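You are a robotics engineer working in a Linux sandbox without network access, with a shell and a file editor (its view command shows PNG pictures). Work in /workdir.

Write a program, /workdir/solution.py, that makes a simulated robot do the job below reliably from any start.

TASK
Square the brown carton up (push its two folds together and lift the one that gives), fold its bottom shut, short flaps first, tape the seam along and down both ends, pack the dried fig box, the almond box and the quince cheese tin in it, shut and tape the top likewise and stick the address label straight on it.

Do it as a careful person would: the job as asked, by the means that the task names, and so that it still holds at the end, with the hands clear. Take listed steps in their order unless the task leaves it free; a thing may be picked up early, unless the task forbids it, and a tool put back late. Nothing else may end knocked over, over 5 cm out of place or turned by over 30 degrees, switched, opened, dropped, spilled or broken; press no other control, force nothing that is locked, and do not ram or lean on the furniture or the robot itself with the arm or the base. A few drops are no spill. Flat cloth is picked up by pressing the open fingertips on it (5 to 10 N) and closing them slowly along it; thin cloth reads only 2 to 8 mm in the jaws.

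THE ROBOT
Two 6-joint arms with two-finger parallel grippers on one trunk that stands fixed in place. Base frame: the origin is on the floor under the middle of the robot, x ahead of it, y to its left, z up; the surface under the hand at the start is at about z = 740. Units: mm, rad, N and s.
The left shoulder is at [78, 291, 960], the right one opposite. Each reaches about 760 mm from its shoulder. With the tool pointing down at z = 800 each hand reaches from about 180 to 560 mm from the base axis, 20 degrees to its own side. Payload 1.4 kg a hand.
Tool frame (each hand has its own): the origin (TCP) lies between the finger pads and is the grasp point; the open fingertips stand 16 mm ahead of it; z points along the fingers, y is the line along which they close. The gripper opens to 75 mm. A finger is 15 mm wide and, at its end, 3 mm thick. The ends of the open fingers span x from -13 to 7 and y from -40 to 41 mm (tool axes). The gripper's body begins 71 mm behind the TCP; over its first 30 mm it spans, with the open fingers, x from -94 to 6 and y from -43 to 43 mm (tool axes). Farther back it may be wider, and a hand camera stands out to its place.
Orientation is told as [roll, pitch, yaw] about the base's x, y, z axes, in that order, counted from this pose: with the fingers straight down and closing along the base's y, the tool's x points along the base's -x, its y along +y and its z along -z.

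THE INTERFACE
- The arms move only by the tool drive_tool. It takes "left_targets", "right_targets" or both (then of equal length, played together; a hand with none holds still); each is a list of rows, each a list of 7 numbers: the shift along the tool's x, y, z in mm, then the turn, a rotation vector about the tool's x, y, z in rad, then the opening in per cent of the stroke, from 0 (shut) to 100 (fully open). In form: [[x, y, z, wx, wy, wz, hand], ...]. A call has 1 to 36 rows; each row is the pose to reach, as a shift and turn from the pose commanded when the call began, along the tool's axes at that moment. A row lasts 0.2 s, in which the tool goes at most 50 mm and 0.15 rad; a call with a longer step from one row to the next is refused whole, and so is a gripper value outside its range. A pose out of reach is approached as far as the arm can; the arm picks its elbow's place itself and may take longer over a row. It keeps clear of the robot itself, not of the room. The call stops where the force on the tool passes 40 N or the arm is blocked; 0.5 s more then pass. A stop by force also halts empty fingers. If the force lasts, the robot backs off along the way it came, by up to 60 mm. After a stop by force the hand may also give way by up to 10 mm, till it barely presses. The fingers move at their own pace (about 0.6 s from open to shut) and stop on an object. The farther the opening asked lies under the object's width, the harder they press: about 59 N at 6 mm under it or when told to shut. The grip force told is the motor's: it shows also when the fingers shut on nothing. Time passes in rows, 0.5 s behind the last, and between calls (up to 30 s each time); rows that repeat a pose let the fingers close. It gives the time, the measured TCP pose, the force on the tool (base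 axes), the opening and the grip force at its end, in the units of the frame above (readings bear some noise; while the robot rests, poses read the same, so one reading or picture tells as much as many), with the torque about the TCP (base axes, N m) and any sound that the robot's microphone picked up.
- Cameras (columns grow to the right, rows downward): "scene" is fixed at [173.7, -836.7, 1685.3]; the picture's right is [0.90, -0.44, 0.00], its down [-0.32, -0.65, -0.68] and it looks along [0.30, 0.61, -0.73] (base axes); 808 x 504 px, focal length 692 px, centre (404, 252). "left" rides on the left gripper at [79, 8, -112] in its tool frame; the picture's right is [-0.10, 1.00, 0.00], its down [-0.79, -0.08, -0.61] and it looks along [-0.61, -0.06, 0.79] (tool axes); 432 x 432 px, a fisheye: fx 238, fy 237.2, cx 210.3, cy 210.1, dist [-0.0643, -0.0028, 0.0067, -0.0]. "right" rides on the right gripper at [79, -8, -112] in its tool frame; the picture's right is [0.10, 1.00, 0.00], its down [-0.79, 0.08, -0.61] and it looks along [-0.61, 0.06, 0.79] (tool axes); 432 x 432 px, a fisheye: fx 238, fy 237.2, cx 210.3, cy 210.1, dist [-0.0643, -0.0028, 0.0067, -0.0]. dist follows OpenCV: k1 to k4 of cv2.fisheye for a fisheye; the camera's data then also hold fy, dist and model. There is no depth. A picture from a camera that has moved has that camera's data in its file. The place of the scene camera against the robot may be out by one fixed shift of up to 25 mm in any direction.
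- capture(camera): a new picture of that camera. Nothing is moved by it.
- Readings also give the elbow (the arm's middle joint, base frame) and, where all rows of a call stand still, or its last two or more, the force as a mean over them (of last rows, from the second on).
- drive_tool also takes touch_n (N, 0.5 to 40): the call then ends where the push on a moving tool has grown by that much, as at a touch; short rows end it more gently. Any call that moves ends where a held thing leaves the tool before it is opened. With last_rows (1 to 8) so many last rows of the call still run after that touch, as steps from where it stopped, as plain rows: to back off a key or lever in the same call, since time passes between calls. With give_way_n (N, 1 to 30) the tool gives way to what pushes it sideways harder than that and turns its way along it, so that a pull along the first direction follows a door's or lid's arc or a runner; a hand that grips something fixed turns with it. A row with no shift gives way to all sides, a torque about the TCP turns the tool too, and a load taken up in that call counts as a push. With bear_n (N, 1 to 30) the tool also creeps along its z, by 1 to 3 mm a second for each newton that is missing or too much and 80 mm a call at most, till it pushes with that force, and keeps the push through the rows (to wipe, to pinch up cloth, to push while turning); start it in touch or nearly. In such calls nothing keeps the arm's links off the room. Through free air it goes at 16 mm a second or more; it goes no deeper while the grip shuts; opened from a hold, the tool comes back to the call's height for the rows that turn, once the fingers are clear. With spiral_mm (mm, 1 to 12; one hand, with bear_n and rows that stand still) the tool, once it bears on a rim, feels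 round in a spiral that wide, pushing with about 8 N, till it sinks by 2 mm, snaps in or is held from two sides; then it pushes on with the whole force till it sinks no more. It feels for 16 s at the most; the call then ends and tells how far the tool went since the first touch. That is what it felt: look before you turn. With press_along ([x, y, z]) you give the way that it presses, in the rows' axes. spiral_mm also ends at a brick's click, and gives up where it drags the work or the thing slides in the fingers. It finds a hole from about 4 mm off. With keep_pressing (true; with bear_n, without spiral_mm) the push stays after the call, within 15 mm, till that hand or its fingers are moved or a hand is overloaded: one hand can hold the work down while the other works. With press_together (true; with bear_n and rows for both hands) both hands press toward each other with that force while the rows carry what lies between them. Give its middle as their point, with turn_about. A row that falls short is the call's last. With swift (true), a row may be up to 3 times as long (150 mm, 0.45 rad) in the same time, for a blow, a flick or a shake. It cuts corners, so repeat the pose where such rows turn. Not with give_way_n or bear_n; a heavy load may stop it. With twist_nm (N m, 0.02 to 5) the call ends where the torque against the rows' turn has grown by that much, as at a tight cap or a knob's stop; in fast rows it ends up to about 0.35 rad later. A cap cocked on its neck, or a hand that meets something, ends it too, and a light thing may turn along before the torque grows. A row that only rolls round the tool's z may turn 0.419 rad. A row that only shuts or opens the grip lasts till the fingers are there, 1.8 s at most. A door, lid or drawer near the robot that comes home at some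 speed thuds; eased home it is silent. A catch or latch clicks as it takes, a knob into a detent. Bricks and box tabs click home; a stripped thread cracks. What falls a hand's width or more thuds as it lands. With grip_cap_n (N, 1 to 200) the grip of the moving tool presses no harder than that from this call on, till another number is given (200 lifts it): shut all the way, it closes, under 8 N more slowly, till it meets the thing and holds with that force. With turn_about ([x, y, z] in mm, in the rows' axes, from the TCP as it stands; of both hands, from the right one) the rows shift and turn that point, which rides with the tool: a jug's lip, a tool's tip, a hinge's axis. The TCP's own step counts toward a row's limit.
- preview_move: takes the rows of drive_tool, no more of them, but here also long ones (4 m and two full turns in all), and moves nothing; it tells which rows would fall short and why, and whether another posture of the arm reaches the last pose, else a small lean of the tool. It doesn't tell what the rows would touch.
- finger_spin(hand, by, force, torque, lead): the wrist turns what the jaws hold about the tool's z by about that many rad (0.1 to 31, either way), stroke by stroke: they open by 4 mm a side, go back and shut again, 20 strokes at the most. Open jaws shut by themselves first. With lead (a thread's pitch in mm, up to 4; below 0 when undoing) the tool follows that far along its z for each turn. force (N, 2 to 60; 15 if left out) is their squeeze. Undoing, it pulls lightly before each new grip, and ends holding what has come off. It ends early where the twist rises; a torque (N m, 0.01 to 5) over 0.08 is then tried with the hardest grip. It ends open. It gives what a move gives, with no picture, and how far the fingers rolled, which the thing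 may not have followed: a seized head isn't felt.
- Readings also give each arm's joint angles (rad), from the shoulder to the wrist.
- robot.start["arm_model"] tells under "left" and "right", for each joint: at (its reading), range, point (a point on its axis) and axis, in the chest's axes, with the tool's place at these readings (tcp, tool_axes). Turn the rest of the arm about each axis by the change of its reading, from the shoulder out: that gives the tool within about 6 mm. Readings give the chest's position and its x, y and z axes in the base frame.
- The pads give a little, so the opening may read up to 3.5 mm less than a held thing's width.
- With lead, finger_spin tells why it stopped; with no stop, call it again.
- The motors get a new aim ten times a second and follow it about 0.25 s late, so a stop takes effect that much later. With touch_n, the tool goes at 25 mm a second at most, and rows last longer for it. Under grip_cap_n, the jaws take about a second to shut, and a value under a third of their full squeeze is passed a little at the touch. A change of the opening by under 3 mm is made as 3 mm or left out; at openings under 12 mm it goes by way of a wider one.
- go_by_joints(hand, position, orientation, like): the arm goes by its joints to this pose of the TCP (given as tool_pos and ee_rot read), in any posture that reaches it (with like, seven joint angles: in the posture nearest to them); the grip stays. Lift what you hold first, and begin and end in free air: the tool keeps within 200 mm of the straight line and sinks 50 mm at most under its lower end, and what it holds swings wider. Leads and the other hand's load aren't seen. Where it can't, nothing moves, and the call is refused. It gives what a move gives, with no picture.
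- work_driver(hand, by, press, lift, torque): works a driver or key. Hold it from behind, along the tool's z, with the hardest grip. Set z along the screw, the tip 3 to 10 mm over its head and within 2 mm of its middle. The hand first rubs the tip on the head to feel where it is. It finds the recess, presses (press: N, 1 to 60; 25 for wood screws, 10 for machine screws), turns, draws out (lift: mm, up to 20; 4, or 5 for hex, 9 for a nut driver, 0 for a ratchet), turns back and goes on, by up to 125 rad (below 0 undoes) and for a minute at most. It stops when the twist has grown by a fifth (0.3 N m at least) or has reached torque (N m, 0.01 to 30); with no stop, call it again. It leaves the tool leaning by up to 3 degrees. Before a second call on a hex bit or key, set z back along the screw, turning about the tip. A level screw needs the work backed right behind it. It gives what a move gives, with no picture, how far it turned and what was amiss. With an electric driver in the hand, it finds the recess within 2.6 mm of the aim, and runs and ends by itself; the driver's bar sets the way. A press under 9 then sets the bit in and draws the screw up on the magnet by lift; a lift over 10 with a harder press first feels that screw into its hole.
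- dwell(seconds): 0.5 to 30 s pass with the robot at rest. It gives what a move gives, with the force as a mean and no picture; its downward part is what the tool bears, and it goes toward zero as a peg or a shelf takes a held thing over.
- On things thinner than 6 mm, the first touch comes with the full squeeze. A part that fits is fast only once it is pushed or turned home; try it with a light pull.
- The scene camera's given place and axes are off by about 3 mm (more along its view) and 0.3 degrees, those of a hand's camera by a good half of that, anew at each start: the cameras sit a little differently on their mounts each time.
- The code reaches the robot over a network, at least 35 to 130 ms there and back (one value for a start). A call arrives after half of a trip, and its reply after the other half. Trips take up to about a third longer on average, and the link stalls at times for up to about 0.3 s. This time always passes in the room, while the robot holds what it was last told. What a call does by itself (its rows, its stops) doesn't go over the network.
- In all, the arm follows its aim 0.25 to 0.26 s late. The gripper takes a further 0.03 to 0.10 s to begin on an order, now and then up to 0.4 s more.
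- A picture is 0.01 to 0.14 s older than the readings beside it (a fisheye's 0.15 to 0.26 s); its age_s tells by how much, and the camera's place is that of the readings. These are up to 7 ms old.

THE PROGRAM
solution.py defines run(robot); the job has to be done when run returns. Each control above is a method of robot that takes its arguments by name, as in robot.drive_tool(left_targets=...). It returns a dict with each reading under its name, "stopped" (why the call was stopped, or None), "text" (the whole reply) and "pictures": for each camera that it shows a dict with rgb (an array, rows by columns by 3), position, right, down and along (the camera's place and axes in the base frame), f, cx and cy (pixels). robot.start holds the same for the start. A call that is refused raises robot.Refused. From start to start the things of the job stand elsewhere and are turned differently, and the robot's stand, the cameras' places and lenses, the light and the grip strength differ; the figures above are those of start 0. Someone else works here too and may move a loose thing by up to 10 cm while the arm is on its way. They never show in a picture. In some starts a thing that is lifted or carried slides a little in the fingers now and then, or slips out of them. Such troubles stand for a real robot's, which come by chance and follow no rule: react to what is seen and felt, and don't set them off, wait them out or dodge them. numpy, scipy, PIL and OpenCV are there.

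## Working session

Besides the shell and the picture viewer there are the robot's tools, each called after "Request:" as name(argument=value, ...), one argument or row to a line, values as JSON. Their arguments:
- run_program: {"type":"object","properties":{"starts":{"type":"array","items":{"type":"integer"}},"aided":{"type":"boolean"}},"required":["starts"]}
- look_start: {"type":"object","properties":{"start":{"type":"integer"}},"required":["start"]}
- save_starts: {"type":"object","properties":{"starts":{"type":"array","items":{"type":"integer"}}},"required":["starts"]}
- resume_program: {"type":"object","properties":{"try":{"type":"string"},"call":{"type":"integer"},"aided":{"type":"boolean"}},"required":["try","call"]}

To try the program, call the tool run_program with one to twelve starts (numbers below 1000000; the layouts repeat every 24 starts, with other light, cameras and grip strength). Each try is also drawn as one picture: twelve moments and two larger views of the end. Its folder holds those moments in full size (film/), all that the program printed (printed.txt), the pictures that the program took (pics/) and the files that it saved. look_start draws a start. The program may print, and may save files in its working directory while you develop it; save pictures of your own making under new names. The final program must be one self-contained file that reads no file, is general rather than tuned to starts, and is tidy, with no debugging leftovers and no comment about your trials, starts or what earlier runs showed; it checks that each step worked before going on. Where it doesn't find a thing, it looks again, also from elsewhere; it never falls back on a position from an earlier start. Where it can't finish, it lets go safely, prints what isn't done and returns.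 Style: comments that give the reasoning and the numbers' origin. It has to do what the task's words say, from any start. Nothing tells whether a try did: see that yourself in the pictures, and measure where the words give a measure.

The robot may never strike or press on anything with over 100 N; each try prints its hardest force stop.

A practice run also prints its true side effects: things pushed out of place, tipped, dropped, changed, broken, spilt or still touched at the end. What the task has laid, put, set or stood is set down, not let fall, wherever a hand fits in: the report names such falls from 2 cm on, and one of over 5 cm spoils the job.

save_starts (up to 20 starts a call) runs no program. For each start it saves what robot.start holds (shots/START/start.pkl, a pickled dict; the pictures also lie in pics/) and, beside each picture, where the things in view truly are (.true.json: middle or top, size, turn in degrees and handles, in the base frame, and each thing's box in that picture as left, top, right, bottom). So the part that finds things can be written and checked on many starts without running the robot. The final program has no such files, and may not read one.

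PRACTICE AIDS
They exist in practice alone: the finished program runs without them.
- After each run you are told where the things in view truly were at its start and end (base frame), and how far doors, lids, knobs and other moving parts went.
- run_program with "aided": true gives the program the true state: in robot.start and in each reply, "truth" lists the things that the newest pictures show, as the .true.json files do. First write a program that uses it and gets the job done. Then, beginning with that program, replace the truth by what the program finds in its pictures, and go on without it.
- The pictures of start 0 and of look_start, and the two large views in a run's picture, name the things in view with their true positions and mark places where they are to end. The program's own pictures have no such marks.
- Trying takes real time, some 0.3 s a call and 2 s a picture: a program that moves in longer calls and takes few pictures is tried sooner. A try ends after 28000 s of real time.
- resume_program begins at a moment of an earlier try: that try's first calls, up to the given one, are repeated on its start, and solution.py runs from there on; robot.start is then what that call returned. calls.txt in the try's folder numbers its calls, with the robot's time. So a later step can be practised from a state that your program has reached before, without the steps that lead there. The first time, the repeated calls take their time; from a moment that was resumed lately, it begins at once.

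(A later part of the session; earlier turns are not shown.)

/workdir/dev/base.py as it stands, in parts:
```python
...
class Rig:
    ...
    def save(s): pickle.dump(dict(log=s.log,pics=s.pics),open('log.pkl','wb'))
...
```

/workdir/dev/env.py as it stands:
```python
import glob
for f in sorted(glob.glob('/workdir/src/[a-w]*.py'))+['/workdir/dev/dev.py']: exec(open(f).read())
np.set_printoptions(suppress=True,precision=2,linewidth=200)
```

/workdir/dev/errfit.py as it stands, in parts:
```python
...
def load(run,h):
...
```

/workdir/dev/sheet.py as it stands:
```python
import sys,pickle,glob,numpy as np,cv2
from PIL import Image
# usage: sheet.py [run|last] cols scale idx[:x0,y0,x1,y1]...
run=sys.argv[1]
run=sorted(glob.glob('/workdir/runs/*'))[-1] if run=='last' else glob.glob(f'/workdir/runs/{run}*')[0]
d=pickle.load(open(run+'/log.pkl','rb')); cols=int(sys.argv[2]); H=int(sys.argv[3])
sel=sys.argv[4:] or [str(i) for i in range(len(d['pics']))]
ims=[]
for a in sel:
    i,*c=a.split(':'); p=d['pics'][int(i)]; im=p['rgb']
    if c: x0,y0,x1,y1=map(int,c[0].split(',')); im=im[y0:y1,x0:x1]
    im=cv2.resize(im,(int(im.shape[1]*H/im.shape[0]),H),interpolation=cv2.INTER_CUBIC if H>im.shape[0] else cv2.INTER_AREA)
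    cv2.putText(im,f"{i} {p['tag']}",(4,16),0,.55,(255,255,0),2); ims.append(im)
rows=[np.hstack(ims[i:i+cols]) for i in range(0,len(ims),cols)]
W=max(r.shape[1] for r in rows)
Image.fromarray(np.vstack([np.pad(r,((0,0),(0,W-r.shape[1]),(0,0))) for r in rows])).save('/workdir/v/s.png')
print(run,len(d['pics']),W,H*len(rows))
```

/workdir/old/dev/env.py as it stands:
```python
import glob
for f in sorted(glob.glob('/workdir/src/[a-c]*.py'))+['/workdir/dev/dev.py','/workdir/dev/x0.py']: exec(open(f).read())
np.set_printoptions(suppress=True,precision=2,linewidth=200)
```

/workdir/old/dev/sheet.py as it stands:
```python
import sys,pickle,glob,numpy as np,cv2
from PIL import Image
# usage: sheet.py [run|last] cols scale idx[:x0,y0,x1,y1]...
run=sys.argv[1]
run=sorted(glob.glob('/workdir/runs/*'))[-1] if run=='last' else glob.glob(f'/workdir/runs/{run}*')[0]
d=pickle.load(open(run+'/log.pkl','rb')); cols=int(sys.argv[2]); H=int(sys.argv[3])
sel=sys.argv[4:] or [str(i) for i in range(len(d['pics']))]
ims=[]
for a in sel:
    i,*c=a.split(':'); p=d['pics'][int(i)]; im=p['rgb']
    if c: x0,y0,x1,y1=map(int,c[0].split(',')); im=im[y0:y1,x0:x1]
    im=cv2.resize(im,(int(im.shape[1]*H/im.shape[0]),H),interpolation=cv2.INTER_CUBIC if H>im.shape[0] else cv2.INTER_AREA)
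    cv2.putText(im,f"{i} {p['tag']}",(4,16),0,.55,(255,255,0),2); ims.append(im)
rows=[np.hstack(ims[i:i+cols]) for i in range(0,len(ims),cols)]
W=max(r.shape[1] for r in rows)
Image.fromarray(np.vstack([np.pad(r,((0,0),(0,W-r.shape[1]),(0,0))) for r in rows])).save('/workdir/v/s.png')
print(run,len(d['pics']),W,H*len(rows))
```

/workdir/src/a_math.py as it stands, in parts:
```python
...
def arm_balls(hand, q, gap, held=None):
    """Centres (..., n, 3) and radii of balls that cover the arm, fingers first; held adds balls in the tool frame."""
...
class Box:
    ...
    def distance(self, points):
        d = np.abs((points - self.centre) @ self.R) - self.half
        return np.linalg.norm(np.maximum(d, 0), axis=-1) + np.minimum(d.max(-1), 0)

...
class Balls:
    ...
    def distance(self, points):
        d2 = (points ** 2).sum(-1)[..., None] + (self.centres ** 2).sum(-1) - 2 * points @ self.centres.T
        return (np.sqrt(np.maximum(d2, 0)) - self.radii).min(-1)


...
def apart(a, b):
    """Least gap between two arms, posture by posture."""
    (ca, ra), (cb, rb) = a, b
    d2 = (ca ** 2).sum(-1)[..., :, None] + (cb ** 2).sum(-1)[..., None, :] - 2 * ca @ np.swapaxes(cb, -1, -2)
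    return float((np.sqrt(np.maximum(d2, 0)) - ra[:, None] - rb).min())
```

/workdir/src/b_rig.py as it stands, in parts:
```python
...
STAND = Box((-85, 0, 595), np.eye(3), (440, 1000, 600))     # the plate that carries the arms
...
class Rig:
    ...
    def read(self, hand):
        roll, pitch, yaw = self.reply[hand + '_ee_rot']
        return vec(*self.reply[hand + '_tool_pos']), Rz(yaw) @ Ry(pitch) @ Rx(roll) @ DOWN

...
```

```bash
cd /workdir; dev/L 190 | grep -v "^   \[.*\(half\|down\|squeezed\|over\]\)"
```

```text
shift [(1, ['near', 1], 'left'), (1, ['near', -1], 'right')]
   [0 flap] c=[456 -15 798] yaw 2.9 skew 93 UP n1 l0 f0 r-0 LOW n90 l90 f90 r90
   [1 shifted] c=[434  21 798] yaw -14.8 skew 93 UP n-1 l0 f0 r-0 LOW n90 l90 f90 r90
pick fig 1 180
lifted   t=569 l spot [403. 395. 823.] err [-2.6  1.  -3. ] [-0.   0.7 -0. ] F [-0.1 -0.4 -2. ] w 51.8
   [4 over carton] c=[434  21 798] yaw -14.8 skew 93 UP n-1 l0 f0 r-0 LOW n90 l90 f90 r90
half     t=577 l spot [441. -13. 864.] err [-5.9  2.1  2.3] [ 0.  -0.2  0.2] F [ 0.3 -0.4  0.9] w 51.8
45       t=580 l spot [454. -15. 825.] err [-6.6  3.6  3.8] [ 0.3 -0.3 -0.2] F [-0.2  0.9  0.6] w 51.8
down     t=583 l spot [459. -18. 779.] err [-1.8  0.3 -0.9] [ 0.2 -0.3 -0.1] F [0.5 0.1 0.2] w 51.8
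   [8 packed] c=[434  21 798] yaw -14.7 skew 93 UP n-1 l0 f0 r-0 LOW n90 l90 f90 r90
   in carton [ 40. -17. -33.] 90.75990950205299 3
   [9 packed] c=[434  21 798] yaw -14.7 skew 93 UP n-1 l0 f0 r-0 LOW n90 l90 f90 r90
== mark fig call 288 t=588
pick almond 1 0
lifted   t=600 l spot [414. 304. 825.] err [-0.1  1.6  1.1] [-0.1 -0.2  0.1] F [-0.3 -0.2 -3.2] w 49.7
   [12 over carton] c=[434  21 798] yaw -14.7 skew 93 UP n-1 l0 f0 r-0 LOW n90 l90 f90 r90
half     t=608 l spot [415.  -6. 853.] err [-3.2  1.2  0.4] [-0.   0.2 -0.1] F [0.4 0.1 0.4] w 49.7
45       t=610 l spot [402.  -1. 812.] err [-5.2  2.5 -0.6] [ 0.1  0.2 -0.1] F [-0.9  2.   0.4] w 49.7
down     t=613 l spot [407.  -5. 774.] err [-0.2 -0.6  2.8] [-0.  -0.2 -0.1] F [ 2.  -1.2  0.3] w 49.7
   [16 packed] c=[433  21 798] yaw -14.2 skew 93 UP n-1 l0 f-1 r-0 LOW n90 l90 f90 r90
   in carton [-22. -46. -33.] -89.29727170313645 0
   [17 packed] c=[433  21 798] yaw -14.2 skew 93 UP n-1 l0 f-1 r-0 LOW n90 l90 f90 r90
== mark almond call 309 t=618
shift [(1, ['near', 1], 'left'), (0.8386511370959789, ['near', -1], 'right')]
   [18 flap] c=[433  21 798] yaw -14.2 skew 93 UP n-1 l0 f-1 r-0 LOW n90 l? f90 r90
   [19 shifted] c=[ 448 -105  798] yaw 7.8 skew 93 UP n0 l0 f-1 r-0 LOW n90 l? f90 r90
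pick tin 1 45
lifted   t=658 r spot [ 388. -386.  838.] err [ 3.2 -0.8  3.8] [ 0.2 -0.6 -0.4] F [-0.3  1.3 -3.7] w 50.7
   [22 over carton] c=[ 448 -105  798] yaw 7.8 skew 93 UP n0 l0 f-1 r-0 LOW n90 l90 f90 r90
half     t=665 r spot [435. -77. 863.] err [-0.9  0.1  0.7] [-0.1 -0.1 -0. ] F [-3.8  0.   0. ] w 50.6
45       t=667 r spot [422. -79. 823.] err [-2.1 -0.6  0.2] [-0.4 -0.  -0.1] F [-0.1 -0.3  0. ] w 50.6
down     t=670 r spot [425. -78. 784.] err [1.4 1.2 2.2] [ 0.2 -0.2 -0.1] F [ 0.1 -0.4  0.8] w 50.6
   [26 packed] c=[ 447 -105  798] yaw 7.6 skew 93 UP n0 l0 f-2 r-0 LOW n90 l90 f90 r?
   in carton [-20.  32. -29.] -45.819229844587504 0
   [27 packed] c=[ 447 -105  798] yaw 7.6 skew 93 UP n0 l0 f-2 r-0 LOW n90 l90 f90 r?
== mark packed call 341 t=676
crease right right 1 [14.  6.] [1, 0]
   [28 edge] c=[ 447 -105  798] yaw 7.6 skew 93 UP n0 l0 f-2 r-0 LOW n? l90 f90 r?
arc 0    t=688 r spot [ 461. -213.  927.] err [-1.7 -0.4  1.7] [0.1 0.2 0.5] F [ 0.3  0.2 11. ] w 0.0
arc 14   t=690 r spot [ 457. -195.  925.] err [-1.9 -0.5  2.1] [-0.1  0.3  0. ] F [ 2.3 -0.4 10.6] w 0.0
arc 28   t=692 r spot [ 453. -172.  916.] err [-3.   5.5 -1.1] [0.8 0.6 0.5] F [0.7 0.  8.4] w 0.0
arc 90   t=696 r spot [ 446. -138.  848.] err [-2.3 -1.5 -3.4] [-0.2  0.7  0.1] F [ 1.2 -0.4  4.1] w 0.0
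creased  t=696 r spot [ 446. -138.  848.] err [-2.3 -1.5 -3.4] [-0.2  0.7  0.1] F [ 1.2 -0.4  4.1] w 0.0
   [29 creased] c=[ 447 -105  797] yaw 7.5 skew 93 UP n0 l0 f-1 r96 LOW n? l90 f90 r?
   [30 free] c=[ 447 -105  797] yaw 7.5 skew 93 UP n0 l0 f-1 r49 LOW n? l90 f90 r?
overbend right right 1 [0.06981317007977318, -40]
down     t=708 r spot [ 419. -201.  820.] err [ 0.4 -0.4  5.8] [-0.3 -0.5 -0.1] F [ 1.2 -1.6  6.2] w 42.4
squeezed t=711 r spot [ 420. -207.  818.] err [-0.3  1.5  3.7] [ 0.1 -0.1  0.1] F [1.4 1.6 4.3] w 22.7
   grasp 6.0
   [34 free] c=[ 447 -104  797] yaw 7.9 skew 93 UP n0 l0 f-1 r93 LOW n? l90 f90 r?
crease left left 1 [14.  0.] [1, 0]
   [35 edge] c=[ 447 -104  797] yaw 8.0 skew 93 UP n0 l0 f-1 r93 LOW n? l90 f? r90
arc 0    t=744 l spot [428.   6. 921.] err [-3.   2.9 -3.7] [ 0.5  0.5 -0.3] F [-2.5  2.6  5.3] w 0.0
arc 14   t=746 l spot [432.  -9. 920.] err [-3.2  4.9 -3.1] [1.2 0.9 0. ] F [0.7 0.4 7.9] w 0.0
arc 28   t=747 l spot [435. -28. 913.] err [-3.3  3.1 -3.7] [ 0.6  0.6 -0.2] F [-5.3  5.9  6.8] w 0.0
arc 90   t=752 l spot [441. -66. 846.] err [-4.3  6.  -5.1] [ 1.1  0.8 -0.2] F [-0.8  1.3  3.7] w 0.0
creased  t=752 l spot [441. -66. 846.] err [-4.3  6.  -5.1] [ 1.1  0.8 -0.2] F [-0.8  1.3  3.7] w 0.0
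   [36 creased] c=[ 447 -104  797] yaw 8.0 skew 93 UP n0 l95 f-1 r91 LOW n? l? f? r90
   [37 free] c=[ 447 -104  797] yaw 8.0 skew 93 UP n0 l49 f-1 r91 LOW n? l? f? r90
overbend left left 1 [0.06981317007977318, -40]
down     t=764 l spot [397. -21. 824.] err [1.7 1.2 9.4] [-0.7 -1.   0.4] F [0.  2.  5.8] w 42.4
   STOP #381 stopped in row 7 (left hand): the held thing left the tool; the commanded pose is now the measured one
squeezed t=766 l spot [395. -15. 822.] err [ 1.5  2.2 -3.8] [-0.3 -1.  -0.2] F [ 2.8 -3.2  3.1] w 21.8
   grasp 2.8
   [41 free] c=[ 447 -104  797] yaw 7.7 skew 93 UP n0 l90 f-1 r90 LOW n? l? f? r?
== mark shorts call 386 t=793
long far [(0.95, 1, 75, 85, 75, 'left'), (-333.33, -1, 60, 70, 85, 'right')]
   [42 flap] c=[ 447 -105  797] yaw 7.7 skew 93 UP n0 l90 f-1 r90 LOW n? l90 f90 r?
long     t=811 l spot [446.  -9. 863.] err [-7.3  5.3 -5.6] [0.4 0.8 0.5] F [ 3.  -1.8  7.9] w 2.8
   [43 long] c=[442 -99 797] yaw 9.1 skew 93 UP n0 l89 f76 r90 LOW n? l? f? r?
   [44 free] c=[442 -99 797] yaw 8.4 skew 93 UP n0 l89 f42 r90 LOW n? l? f90 r?
crease near right 1 [14.  0.] [1, 0]
   [45 edge] c=[442 -99 797] yaw 8.4 skew 93 UP n0 l89 f42 r90 LOW n? l? f90 r?
arc 0    t=845 r spot [ 367. -114.  930.] err [ 1.5 -0.5  2.1] [-0.4 -0.2 -0.2] F [ 0.  -0.3 12.1] w 0.0
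arc 14   t=847 r spot [ 382. -111.  929.] err [-1.1 -0.   2.7] [-0.1  0.4 -0.1] F [-5.2 -0.2  8.8] w 0.0
arc 28   t=848 r spot [ 401. -108.  922.] err [1.6 0.3 2.2] [ 0.2 -0.1  0.1] F [-0.9  0.8 11. ] w 0.0
arc 90   t=853 r spot [ 443. -101.  859.] err [1.6 0.8 4.1] [0.4 0.  0.1] F [-1.4 -0.8  7.1] w 0.0
creased  t=853 r spot [ 443. -101.  859.] err [1.6 0.8 4.1] [0.4 0.  0.1] F [-1.4 -0.8  7.1] w 0.0
   [46 creased] c=[442 -99 797] yaw 8.6 skew 93 UP n90 l90 f42 r90 LOW n? l90 f90 r?
   [47 free] c=[442 -99 797] yaw 8.5 skew 93 UP n47 l90 f42 r90 LOW n? l90 f90 r?
== mark longs call 413 t=858
straddle 1 50 [30.  0.]
   [48 straddle] c=[442 -98 797] yaw 8.6 skew 93 UP n47 l90 f42 r90 LOW n? l90 f? r90
straddle t=868 l spot [430. -46. 849.] err [-5.3  3.  -5.6] [ 1.4  0.9 -0.3] F [ 2.2 -0.5 16.1] w 39.5
   [49 shut] c=[441 -98 797] yaw 8.9 skew 93 UP n90 l90 f90 r90 LOW n? l90 f? r?
== mark shut call 419 t=868
in hand: centre [-1. -4.  1.] handle [-1. -4. -1.] 1
== mark gun call 427 t=882
   [52 ready] c=[441 -98 797] yaw 9.0 skew 93 UP n90 l90 f90 r90 LOW n? l90 f? r?
near   t=892 at [-126.     1.7  -55.9] err [-0.9  1.7 -0.9] feel [ 0.4 -0.8 -1.2] trim [0. 0. 0.]
press  t=894 at [-109.2   -1.4  -51.9] err [ 2.9 -1.4  3.1] feel [ 5.6 -1.8 -2. ] trim [ 0. -1.  1.]
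   >> #434 t=896 heard : rip
up     t=896 at [-108.2   -2.6  -27. ] err [ 3.9 -2.6  3. ] feel [ 5.5 -0.2 -0. ] trim [ 0. -0. -2.]
up     t=897 at [-107.2   -2.   -10.2] err [ 5.9 -2.   1.8] feel [4.1 1.  0.5] trim [ 0.  2. -4.]
up     t=899 at [-111.5   -1.1   -1.8] err [ 3.6 -1.1  2.2] feel [ 1.9 -0.5 -0.9] trim [ 0.  3. -6.]
edge   t=900 at [-113.6    0.9    0.1] err [-2.1  0.9 -2.9] feel [2.1 1.  0.2] trim [ 0.  4. -7.]
edge   t=901 at [-112.1    0.3    5.1] err [-4.7  0.3 -1.9] feel [ 2.5 -0.5 -1.1] trim [ 0.  4. -7.]
edge   t=902 at [-92.9  -4.   17.5] err [10.6 -4.   6.5] feel [ 1.3 -0.5 -1.5] trim [ 0.  3. -7.]
   [53 edge] c=[441 -98 797] yaw 8.9 skew 93 UP n90 l90 f90 r90 LOW n? l90 f? r?
top    t=904 at [-79.    6.2  16.8] err [10.9  6.2  4.3] feel [ 0.6 -0.3 -3.2] trim [0. 6. 0.]
   >> #442 t=906 heard : snap, rip
top    t=906 at [-75.9   2.6  15.5] err [-2.3  2.6  3. ] feel [ 0.8 -1.1 -7.4] trim [-9.  2.  0.]
top    t=907 at [-56.9  -2.1  15.3] err [-3.3 -2.1  2.8] feel [ 0.6  0.6 -5.8] trim [-7. -1.  0.]
top    t=909 at [-29.5  -0.5  15.3] err [-0.9 -0.5  2.8] feel [ 0.8  1.2 -5.5] trim [-4.  1.  0.]
top    t=922 at [ 1.7 -0.8 14.7] err [ 1.7 -0.8  2.2] feel [ 0.6  0.8 -6. ] trim [-4.  2.  0.]
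   >> #448 t=926 heard : snap, rip
top    t=926 at [30.6  3.2 12.2] err [-4.4  3.2 -0.3] feel [ 0.8 -0.1 -5.9] trim [-5.  2.  0.]
   >> #449 t=931 heard : rip, rip
top    t=931 at [63.2  2.2 10.6] err [-1.8  2.2 -1.9] feel [ 0.9 -0.2 -4.4] trim [-1. -0.  0.]
top    t=937 at [97.  -1.5  9.4] err [ 2.4 -1.5 -3.1] feel [ 0.7 -0.2 -3.9] trim [ 0. -2.  0.]
   [54 top] c=[441 -98 797] yaw 8.9 skew 93 UP n90 l90 f90 r90 LOW n? l? f? r?
beside 1 10 [-16.   0.  40.]
   >> #455 t=947 left hand out of reach, approached as far as the arm can : row 7 (row 7: the arm would meet the other arm; short by 6.0 mm and 0.017 rad)
beside   t=947 l spot [385. -95. 852.] err [-13.5  14.3 -54.4] [-1.7 -1.   0.4] F [-2.1  3.1 13.2] w 0.0
   [55 beside] c=[441 -98 797] yaw 8.9 skew 93 UP n90 l90 f90 r90 LOW n? l? f? r?
== mark end call 456 t=947
   >> #457 t=948 right hand out of reach, approached as far as the arm can : row 1 (row 1: the arm would meet the other arm; short by 9.0 mm and 0.035 rad)
top    t=948 at [97.7 -1.9  9.3] err [-2.9 -1.9 -3.2] feel [ 0.7  0.1 -3.1] trim [-2. -1.  0.]
edge   t=950 at [108.5  -1.3  10.3] err [ 1.9 -1.3  0.9] feel [ 0.7  0.3 -1.8] trim [0. 1. 0.]
edge   t=951 at [116.7  -0.3   6. ] err [ 5.1 -0.3 -1.3] feel [ 0.  -0.  -1.6] trim [0. 2. 0.]
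edge   t=952 at [121.9  -0.4  -0.9] err [ 5.3 -0.4 -6.2] feel [ 0.1  0.1 -1.1] trim [0. 2. 0.]
edge   t=954 at [125.3   0.7  -4.4] err [ 3.7  0.7 -7.7] feel [ 0.4  0.2 -0.8] trim [0. 2. 0.]
wall   t=955 at [123.2   1.   -7.4] err [5.6 1.  0.6] feel [-1.4 -0.3 -0.2] trim [0. 2. 0.]
wall   t=957 at [122.7  -2.9 -20.8] err [ 6.1 -2.9  1.2] feel [-2.3  0.3 -0.5] trim [ 0.  1. -0.]
wall   t=958 at [121.   -3.2 -25.4] err [ 6.9 -3.2  4.6] feel [-4.8  0.6 -0.7] trim [ 0.  3. -1.]
   >> #465 t=960 the right forearm leant on something, up to 6 N : 
wall   t=960 at [119.1  -3.8 -49.4] err [ 5.5 -3.8  5.6] feel [-4.5  0.7 -0.7] trim [ 0.  6. -5.]
   [56 wall] c=[442 -99 797] yaw 8.7 skew 93 UP n90 l90 f90 r90 LOW n? l? f? r?
   [57 wall] c=[442 -99 797] yaw 8.7 skew 93 UP n90 l90 f90 r90 LOW n? l? f? r?
== mark down call 467 t=960
   >> #468 t=962 the right forearm leant on something, up to 5 N : 
off    t=962 at [127.8   3.6 -58. ] err [-5.3  3.6 -3. ] feel [2.1 1.4 0.1] trim [  0.   9. -10.]
   >> #471 t=974 the right forearm leant on something, up to 7 N : 
   >> #471 t=974 heard : snap, rip
cut    t=974 at [133.6   8.  -67.9] err [ -2.5   8.  -12.9] feel [-0.   1.1  1.2] trim [  0.   9. -10.]
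   [58 cut] c=[ 442 -102  797] yaw 8.6 skew 93 UP n90 l90 f90 r90 LOW n? l? f? r?
   >> #473 t=979 heard : snap
== mark taped call 478 t=988
label 0.7095697490948789 20.0 [0.0, 1]
   >> #479 t=994 left hand out of reach, approached as far as the arm can : row 22 (row 22: joint 4 at its end (1 is at the shoulder); short by 11.0 mm and 0.07 rad)
Traceback (most recent call last):
  File "solution.py", line 1333, in run
    try: exp(spy,pickle.loads(ST) if ST else None)
         ~~~^^^^^^^^^^^^^^^^^^^^^^^^^^^^^^^^^^^^^^
  File "solution.py", line 1384, in exp
    stick_label(g,(vec(595,200,815),0))
    ~~~~~~~~~~~^^^^^^^^^^^^^^^^^^^^^^^^
  File "solution.py", line 1154, in stick_label
    rig.travel('left', on_label(pose, dip, *how, 45, 0, 30))
    ~~~~~~~~~~^^^^^^^^^^^^^^^^^^^^^^^^^^^^^^^^^^^^^^^^^^^^^^
  File "solution.py", line 550, in travel
    raise Stopped(f"the {hand} arm was stopped on its way: {self.reply['stopped']}")
<run_path>.Stopped: the left arm was stopped on its way: row 22 (row 22: joint 4 at its end (1 is at the shoulder); short by 11.0 mm and 0.07 rad)
```

```bash
cd /workdir && python3 dev/sheet.py last 2 560 54:250,0,700,330 55:250,0,700,330 56:150,0,600,330 58:150,0,600,330; ls runs/057_start6/film; python3 - <<'E'
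exec(open('/workdir/dev/env.py').read())
d=pickle.load(open('/workdir/runs/057_start6/log.pkl','rb'))
for l in d['log']:
    if 460<l['n']<474 and l['name']=='drive_tool':
        r=l['r']; q=np.delete(r['right_joint angles'],2); C,rad=arm_balls('right',q,22); D=STAND.distance(C)-rad
        ql=np.delete(r['left_joint angles'],2)
        print(l['n'],r['right_tool_pos'],q,'stand',D[-13:].round(),'hand',D[:-13].min().round(),'apart',round(apart((C,rad),arm_balls('left',ql,0))), [k for k in r if 'leant' in k])
E
```

```text
/workdir/runs/057_start6 59 1526 1120
00_507s.png
01_535s.png
02_583s.png
03_613s.png
04_653s.png
05_676s.png
06_734s.png
07_793s.png
08_853s.png
09_937s.png
10_960s.png
11_994s.png
461 [418.0, 208.1, 893.4] [ 1.23  1.24  1.16 -0.76  2.61 -1.5 ] stand [ 20.  41.  62.  84. 106. 140. 107.  77.  55.  46.  47.  63.  89.] hand 85.0 apart 57 []
462 [420.8, 204.8, 888.9] [ 1.22  1.25  1.17 -0.78  2.61 -1.51] stand [ 20.  41.  62.  82. 104. 138. 105.  75.  54.  47.  49.  66.  90.] hand 89.0 apart 57 []
463 [423.0, 205.0, 873.7] [ 1.22  1.29  1.15 -0.8   2.6  -1.51] stand [ 20.  38.  57.  75.  95. 128.  94.  66.  47.  44.  51.  68.  86.] hand 90.0 apart 62 []
464 [422.1, 203.5, 869.5] [ 1.22  1.29  1.17 -0.83  2.59 -1.52] stand [ 20.  38.  56.  74.  93. 125.  91.  62.  44.  42.  50.  67.  84.] hand 90.0 apart 63 []
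465 [425.1, 202.9, 849.5] [ 1.21  1.38  1.09 -0.86  2.61 -1.52] stand [ 20.  33.  45.  58.  73. 105.  72.  47.  38.  44.  53.  70.  82.] hand 92.0 apart 77 ['the right forearm leant on something, up to 6 N']
468 [420.3, 213.4, 831.2] [ 1.23  1.47  0.95 -0.76  2.64 -1.53] stand [20. 27. 33. 40. 49. 83. 53. 33. 32. 40. 49. 66. 78.] hand 88.0 apart 92 ['the right forearm leant on something, up to 5 N']
469 [420.3, 213.3, 831.6] [ 1.23  1.47  0.95 -0.76  2.64 -1.53] stand [20. 27. 34. 40. 49. 84. 54. 34. 32. 40. 49. 66. 78.] hand 88.0 apart 72 []
470 [420.3, 213.4, 831.7] [ 1.23  1.47  0.95 -0.76  2.64 -1.53] stand [20. 27. 33. 40. 49. 83. 53. 33. 32. 40. 49. 66. 78.] hand 88.0 apart 125 []
471 [429.3, 104.8, 946.6] [ 1.11  0.7   1.83 -0.89  2.51 -0.62] stand [ 20.  70. 121. 171. 222. 249. 210. 172. 138. 115.  97. 111. 159.] hand 130.0 apart 196 ['the right forearm leant on something, up to 7 N']
473 [638.0, -320.0, 858.6] [-0.05  0.81  1.3   0.38  1.72  0.93] stand [ 20.  66. 116. 175. 237. 296. 302. 314. 334. 353. 374. 388. 449.] hand 380.0 apart 470 []
```

View /workdir/v/s.png

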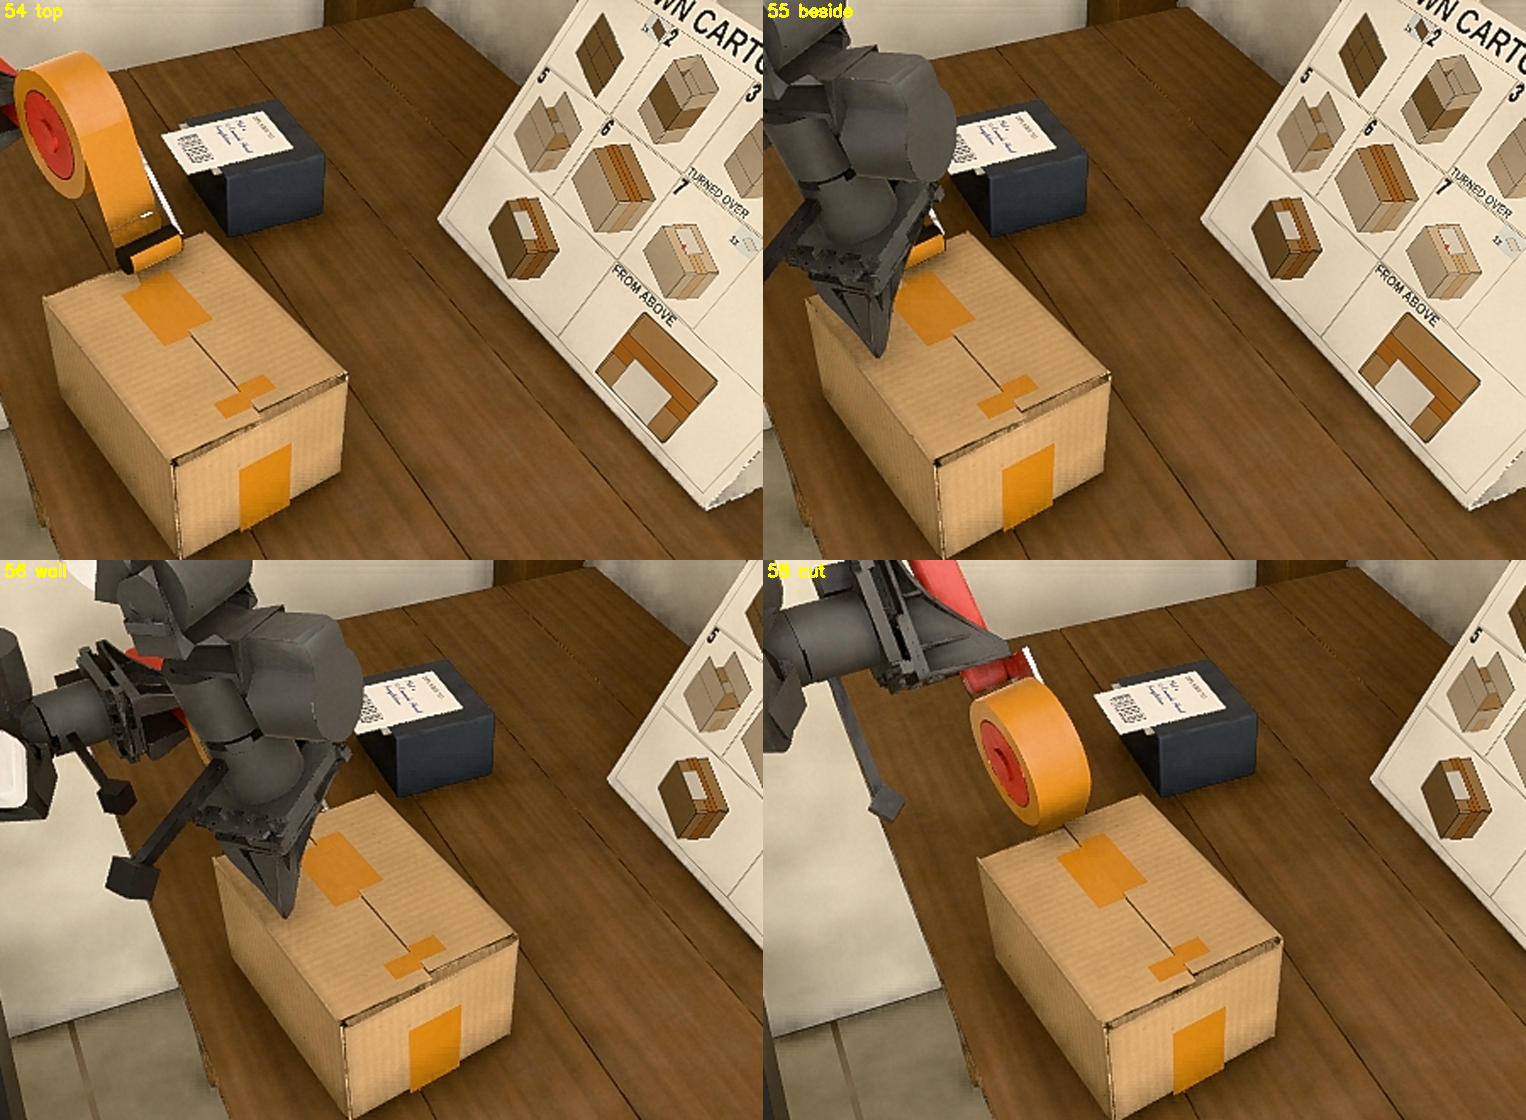

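```bash
cd /workdir && sed -n '/mark gun/,$p' runs/052_start6/log.txt | cut -c1-170 | head -70; echo; cat runs/053_start6/log.txt | cut -c1-170 | head -40; python3 dev/sheet.py last 1 700 54:260,130,480,330 >/dev/null; python3 - <<'E'
from PIL import Image
a=Image.open('/workdir/v/s.png'); b=Image.open('/workdir/runs/057_start6/film/11_994s.png'); print(b.size)
b=b.resize((int(b.width*700/b.height),700)); c=Image.new('RGB',(a.width+b.width,700)); c.paste(a,(0,0)); c.paste(b,(a.width,0)); c.save('/workdir/v/s.png')
E
```

```text
== mark gun call 138 t=319
   [13 ready] c=[436 -86 871] yaw 8.6 skew 87 UP n90 l90 f90 r91 LOW n2 l0 f? r?
near   t=329 at [-126.6   -2.6  -52.7] err [-1.5 -2.6  2.3] feel [0.  0.9 0.3] trim [0. 0. 0.]
press  t=331 at [-112.4   -0.4  -53.1] err [-0.3 -0.4  1.9] feel [ 5.5  0.1 -0.2] trim [ 0.  2. -2.]
   >> #145 t=333 heard : rip
up     t=333 at [-112.1    1.4  -32.8] err [-0.   1.4 -2.8] feel [5.3 1.7 1.6] trim [ 0.  2. -3.]
up     t=334 at [-111.5   -1.2  -10.1] err [ 1.6 -1.2  1.9] feel [4.2 0.9 1. ] trim [ 0.  1. -1.]
up     t=336 at [-112.7   -2.    -0.9] err [ 2.4 -2.   3.1] feel [1.7 1.1 0.7] trim [ 0.  2. -3.]
edge   t=337 at [-114.3   -0.1    0.4] err [-1.6 -0.1 -2.6] feel [1.5 2.2 1.3] trim [ 0.  4. -5.]
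edge   t=338 at [-109.1   -3.    11.2] err [-0.4 -3.   4.2] feel [ 1.8  0.8 -0.3] trim [ 0.  4. -5.]
edge   t=339 at [-96.7  -2.   18. ] err [ 7.9 -2.   7. ] feel [ 1.   1.4 -0.1] trim [ 0.  6. -5.]
   [14 edge] c=[436 -86 871] yaw 8.6 skew 87 UP n90 l90 f90 r91 LOW n2 l0 f? r?
top    t=341 at [-85.8   5.4  17.8] err [7.9 5.4 5.3] feel [ 0.5  0.5 -2.7] trim [0. 8. 0.]
   >> #153 t=343 heard : rip
top    t=343 at [-76.8  -0.2  16.3] err [-3.2 -0.2  3.8] feel [ 0.5  1.4 -5.5] trim [-6.  4.  0.]
   >> #154 t=344 heard : rip
top    t=344 at [-55.3  -0.2  16.5] err [-1.7 -0.2  4. ] feel [ 0.5  0.8 -5.8] trim [-4.  4.  0.]
   >> #155 t=346 heard : rip
top    t=346 at [-28.9   0.5  16.6] err [-0.3  0.5  4.1] feel [ 0.8  1.1 -5.8] trim [-2.  4.  0.]
   >> #159 t=359 heard : rip, rip
top    t=359 at [ 0.9 -0.3 15.4] err [ 0.9 -0.3  2.9] feel [ 1.1  1.7 -5.7] trim [-2.  4.  0.]
   >> #160 t=364 heard : rip, rip
top    t=364 at [32.8  2.8 12.8] err [-2.2  2.8  0.3] feel [ 1.   0.4 -5.9] trim [-3.  4.  0.]
   >> #161 t=369 heard : rip, rip
top    t=369 at [63.5  2.2 10.5] err [-1.5  2.2 -2. ] feel [ 1.3  0.5 -4.6] trim [-1.  2.  0.]
   >> #162 t=374 heard : rip
top    t=374 at [94.4 -0.8  9. ] err [-0.2 -0.8 -3.5] feel [ 1.1  0.4 -4. ] trim [-0. -0.  0.]
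   [15 top] c=[436 -86 871] yaw 8.6 skew 87 UP n90 l90 f90 r91 LOW n1 l0 f? r?
beside 0.82 35 [-24. -20.   0.]
beside   t=385 l spot [379. -56. 927.] err [0.2 2.8 0.8] [0.6 0.6 0.5] F [-1.1 -0.2 17.2] w 0.0
   [16 beside] c=[436 -86 871] yaw 8.6 skew 87 UP n90 l90 f90 r90 LOW n1 l0 f? r?
== mark end call 168 t=385
top    t=387 at [102.4   0.7   9.9] err [ 1.8  0.7 -2.6] feel [ 1.   0.2 -2.1] trim [0. 0. 0.]
edge   t=388 at [107.3  -0.9   9.4] err [ 0.7 -0.9 -0.5] feel [ 0.9  0.2 -1.8] trim [-1. -0.  0.]
edge   t=389 at [113.5  -1.    8.9] err [ 1.9 -1.   1. ] feel [ 0.7  0.2 -1.9] trim [-1.  1.  0.]
edge   t=390 at [120.    0.1   2.1] err [ 3.4  0.1 -3.9] feel [ 0.3  0.1 -1.6] trim [-1.  1.  0.]
edge   t=392 at [124.1  -0.2  -3. ] err [ 2.5 -0.2 -6.9] feel [ 0.7  0.3 -1.1] trim [-1.  1.  0.]
   >> #174 t=393 heard : rip
wall   t=393 at [122.8  -3.9  -6.3] err [ 5.2 -3.9  1.7] feel [-1.4  0.7 -1. ] trim [-1.  1.  0.]
wall   t=395 at [121.8  -0.6 -21.2] err [ 5.2 -0.6  0.8] feel [-2.6  0.6 -1.3] trim [-1.  5. -1.]
   >> #176 t=396 heard : rip
wall   t=396 at [119.3   0.6 -26.5] err [5.2 0.6 3.5] feel [-5.3  0.3 -1.7] trim [-1.  5. -2.]
   >> #177 t=398 heard : rip
wall   t=398 at [118.8   1.  -51.9] err [5.2 1.  3.1] feel [-5.6  0.4 -1.7] trim [-1.  5. -5.]
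   [17 wall] c=[438 -89 871] yaw 7.9 skew 87 UP n90 l90 f90 r90 LOW n1 l0 f? r?
   [18 wall] c=[438 -89 871] yaw 7.9 skew 87 UP n90 l90 f90 r90 LOW n1 l0 f? r?
== mark down call 179 t=398
off    t=401 at [142.3   4.  -53.4] err [-3.8  4.   1.6] feel [ 0.3  0.1 -0.9] trim [-1.  4. -7.]
cut    t=403 at [141.3   4.3 -27. ] err [-4.8  4.3 -7. ] feel [ 0.9  0.5 -0.7] trim [-1.  4. -7.]
cut    t=405 at [140.1   5.2  -3.2] err [-6.   5.2 -8.2] feel [ 1.1  0.5 -0.7] trim [-1.  4. -7.]
cut    t=407 at [140.5   4.4  22.4] err [-5.6  4.4 -7.6] feel [ 0.9  0.5 -0.5] trim [-1.  4. -7.]
   [19 cut] c=[438 -89 871] yaw 7.8 skew 87 UP n90 l90 f90 r90 LOW n1 l0 f? r?
in hand: centre [4. 4. 0.] handle [ 4.  7. -3.] 89
   >> #190 t=417 heard : snap
== mark taped call 194 t=421
   >> #195 t=423 the left upper arm leant on something, up to 11 N : 
   [21 left end] c=[438 -89 871] yaw 7.9 skew 87 UP n90 l90 f90 r90 LOW n1 l0 f? r?
   >> #198 t=425 the left upper arm leant on something, up to 6 N : 
   >> #199 t=426 the left upper arm leant on something, up to 4 N : 
   >> #200 t=427 the right forearm leant on something, up to 4 N : 
   >> #201 t=428 the right forearm leant on something, up to 4 N : 
   [22 top] c=[438 -89 871] yaw 7.9 skew 87 UP n90 l90 f90 r90 LOW n1 l0 f? r?
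   >> #203 t=431 the left upper arm leant on something, up to 11 N : 
   >> #204 t=432 the left upper arm leant on something, up to 6 N : 
   >> #205 t=434 the left upper arm leant on something, up to 5 N : 
   [23 right end] c=[438 -89 871] yaw 7.9 skew 87 UP n90 l90 f90 r90 LOW n1 l0 f? r?

ease   t=400 at [117.6   4.6 -54.2] err [-1.5  4.6  0.8] feel [ 0.   0.1 -0.9] trim [-1.  4. -7.]
   >> #181 t=403 left hand out of reach, approached as far as the arm can : row 11 (row 11: the arm would meet the other arm; short by 7.0 mm and 0.0 rad)
cut60  t=411 at [107.7   2.3 -66.4] err [-11.4   2.3  -9.3] feel [0.8 0.7 0.2] trim [-1.  0. -8.]
   [0 cut] c=[ 439 -101  871] yaw 9.6 skew 87 UP n90 l90 f90 r90 LOW n1 l0 f? r?
cut44  t=414 at [106.8  -0.7 -60.7] err [-12.3  -0.7  -2.2] feel [0.6 1.  0.6] trim [-1. -2. -1.]
   [1 cut] c=[ 439 -104  871] yaw 10.1 skew 87 UP n90 l90 f90 r90 LOW n1 l0 f? r?
cut36  t=415 at [105.7   0.  -60.2] err [-11.4   0.   -1.1] feel [0.3 1.  0.4] trim [-1. -1.  1.]
   [2 cut] c=[ 439 -107  871] yaw 10.4 skew 87 UP n90 l90 f90 r90 LOW n1 l0 f? r?
cut29  t=417 at [104.4  -1.1 -59.9] err [-9.7 -1.1 -0.1] feel [0.2 1.1 0.2] trim [-1. -1.  2.]
   [3 cut] c=[ 440 -115  871] yaw 10.6 skew 87 UP n90 l90 f90 r90 LOW n1 l0 f? r?
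cut22  t=419 at [104.3  -2.6 -58.3] err [-6.8 -2.6  2.1] feel [ 0.   1.6 -0. ] trim [-1. -0.  2.]
   [4 cut] c=[ 442 -125  871] yaw 10.7 skew 87 UP n90 l90 f90 r90 LOW n1 l0 f? r?
away   t=422 at [153.2   1.3 -52.5] err [-2.9  1.3  2.5] feel [ 0.  -0.2 -0.4] trim [-1.  2.  1.]
   >> #194 t=428 heard : snap
before   t=437 r spot [ 460. -478.  811.] err [-6.2  2.2 -6.3] [ 1.1  1.3 -0.5] F [-4.8  3.1 -1.9] w 49.8
anchor   t=438 r spot [ 460. -478.  812.] err [-6.   2.1 -5.3] [ 1.1  1.2 -0.5] F [-1.6  1.4 -1.4] w 49.8
moved    t=439 r spot [ 460. -478.  832.] err [-6.   2.2 -5.3] [ 1.1  1.2 -0.5] F [ 0.   0.  -2.5] w 49.8
== mark taped call 201 t=439
   [5 left end] c=[ 442 -125  871] yaw 10.6 skew 87 UP n90 l90 f90 r90 LOW n? l0 f? r-0
   [6 top] c=[ 442 -125  871] yaw 10.6 skew 87 UP n90 l90 f90 r90 LOW n1 l? f? r-0
   [7 right end] c=[ 442 -125  871] yaw 10.6 skew 87 UP n90 l90 f90 r90 LOW n1 l? f? r-0
(640, 400)
```

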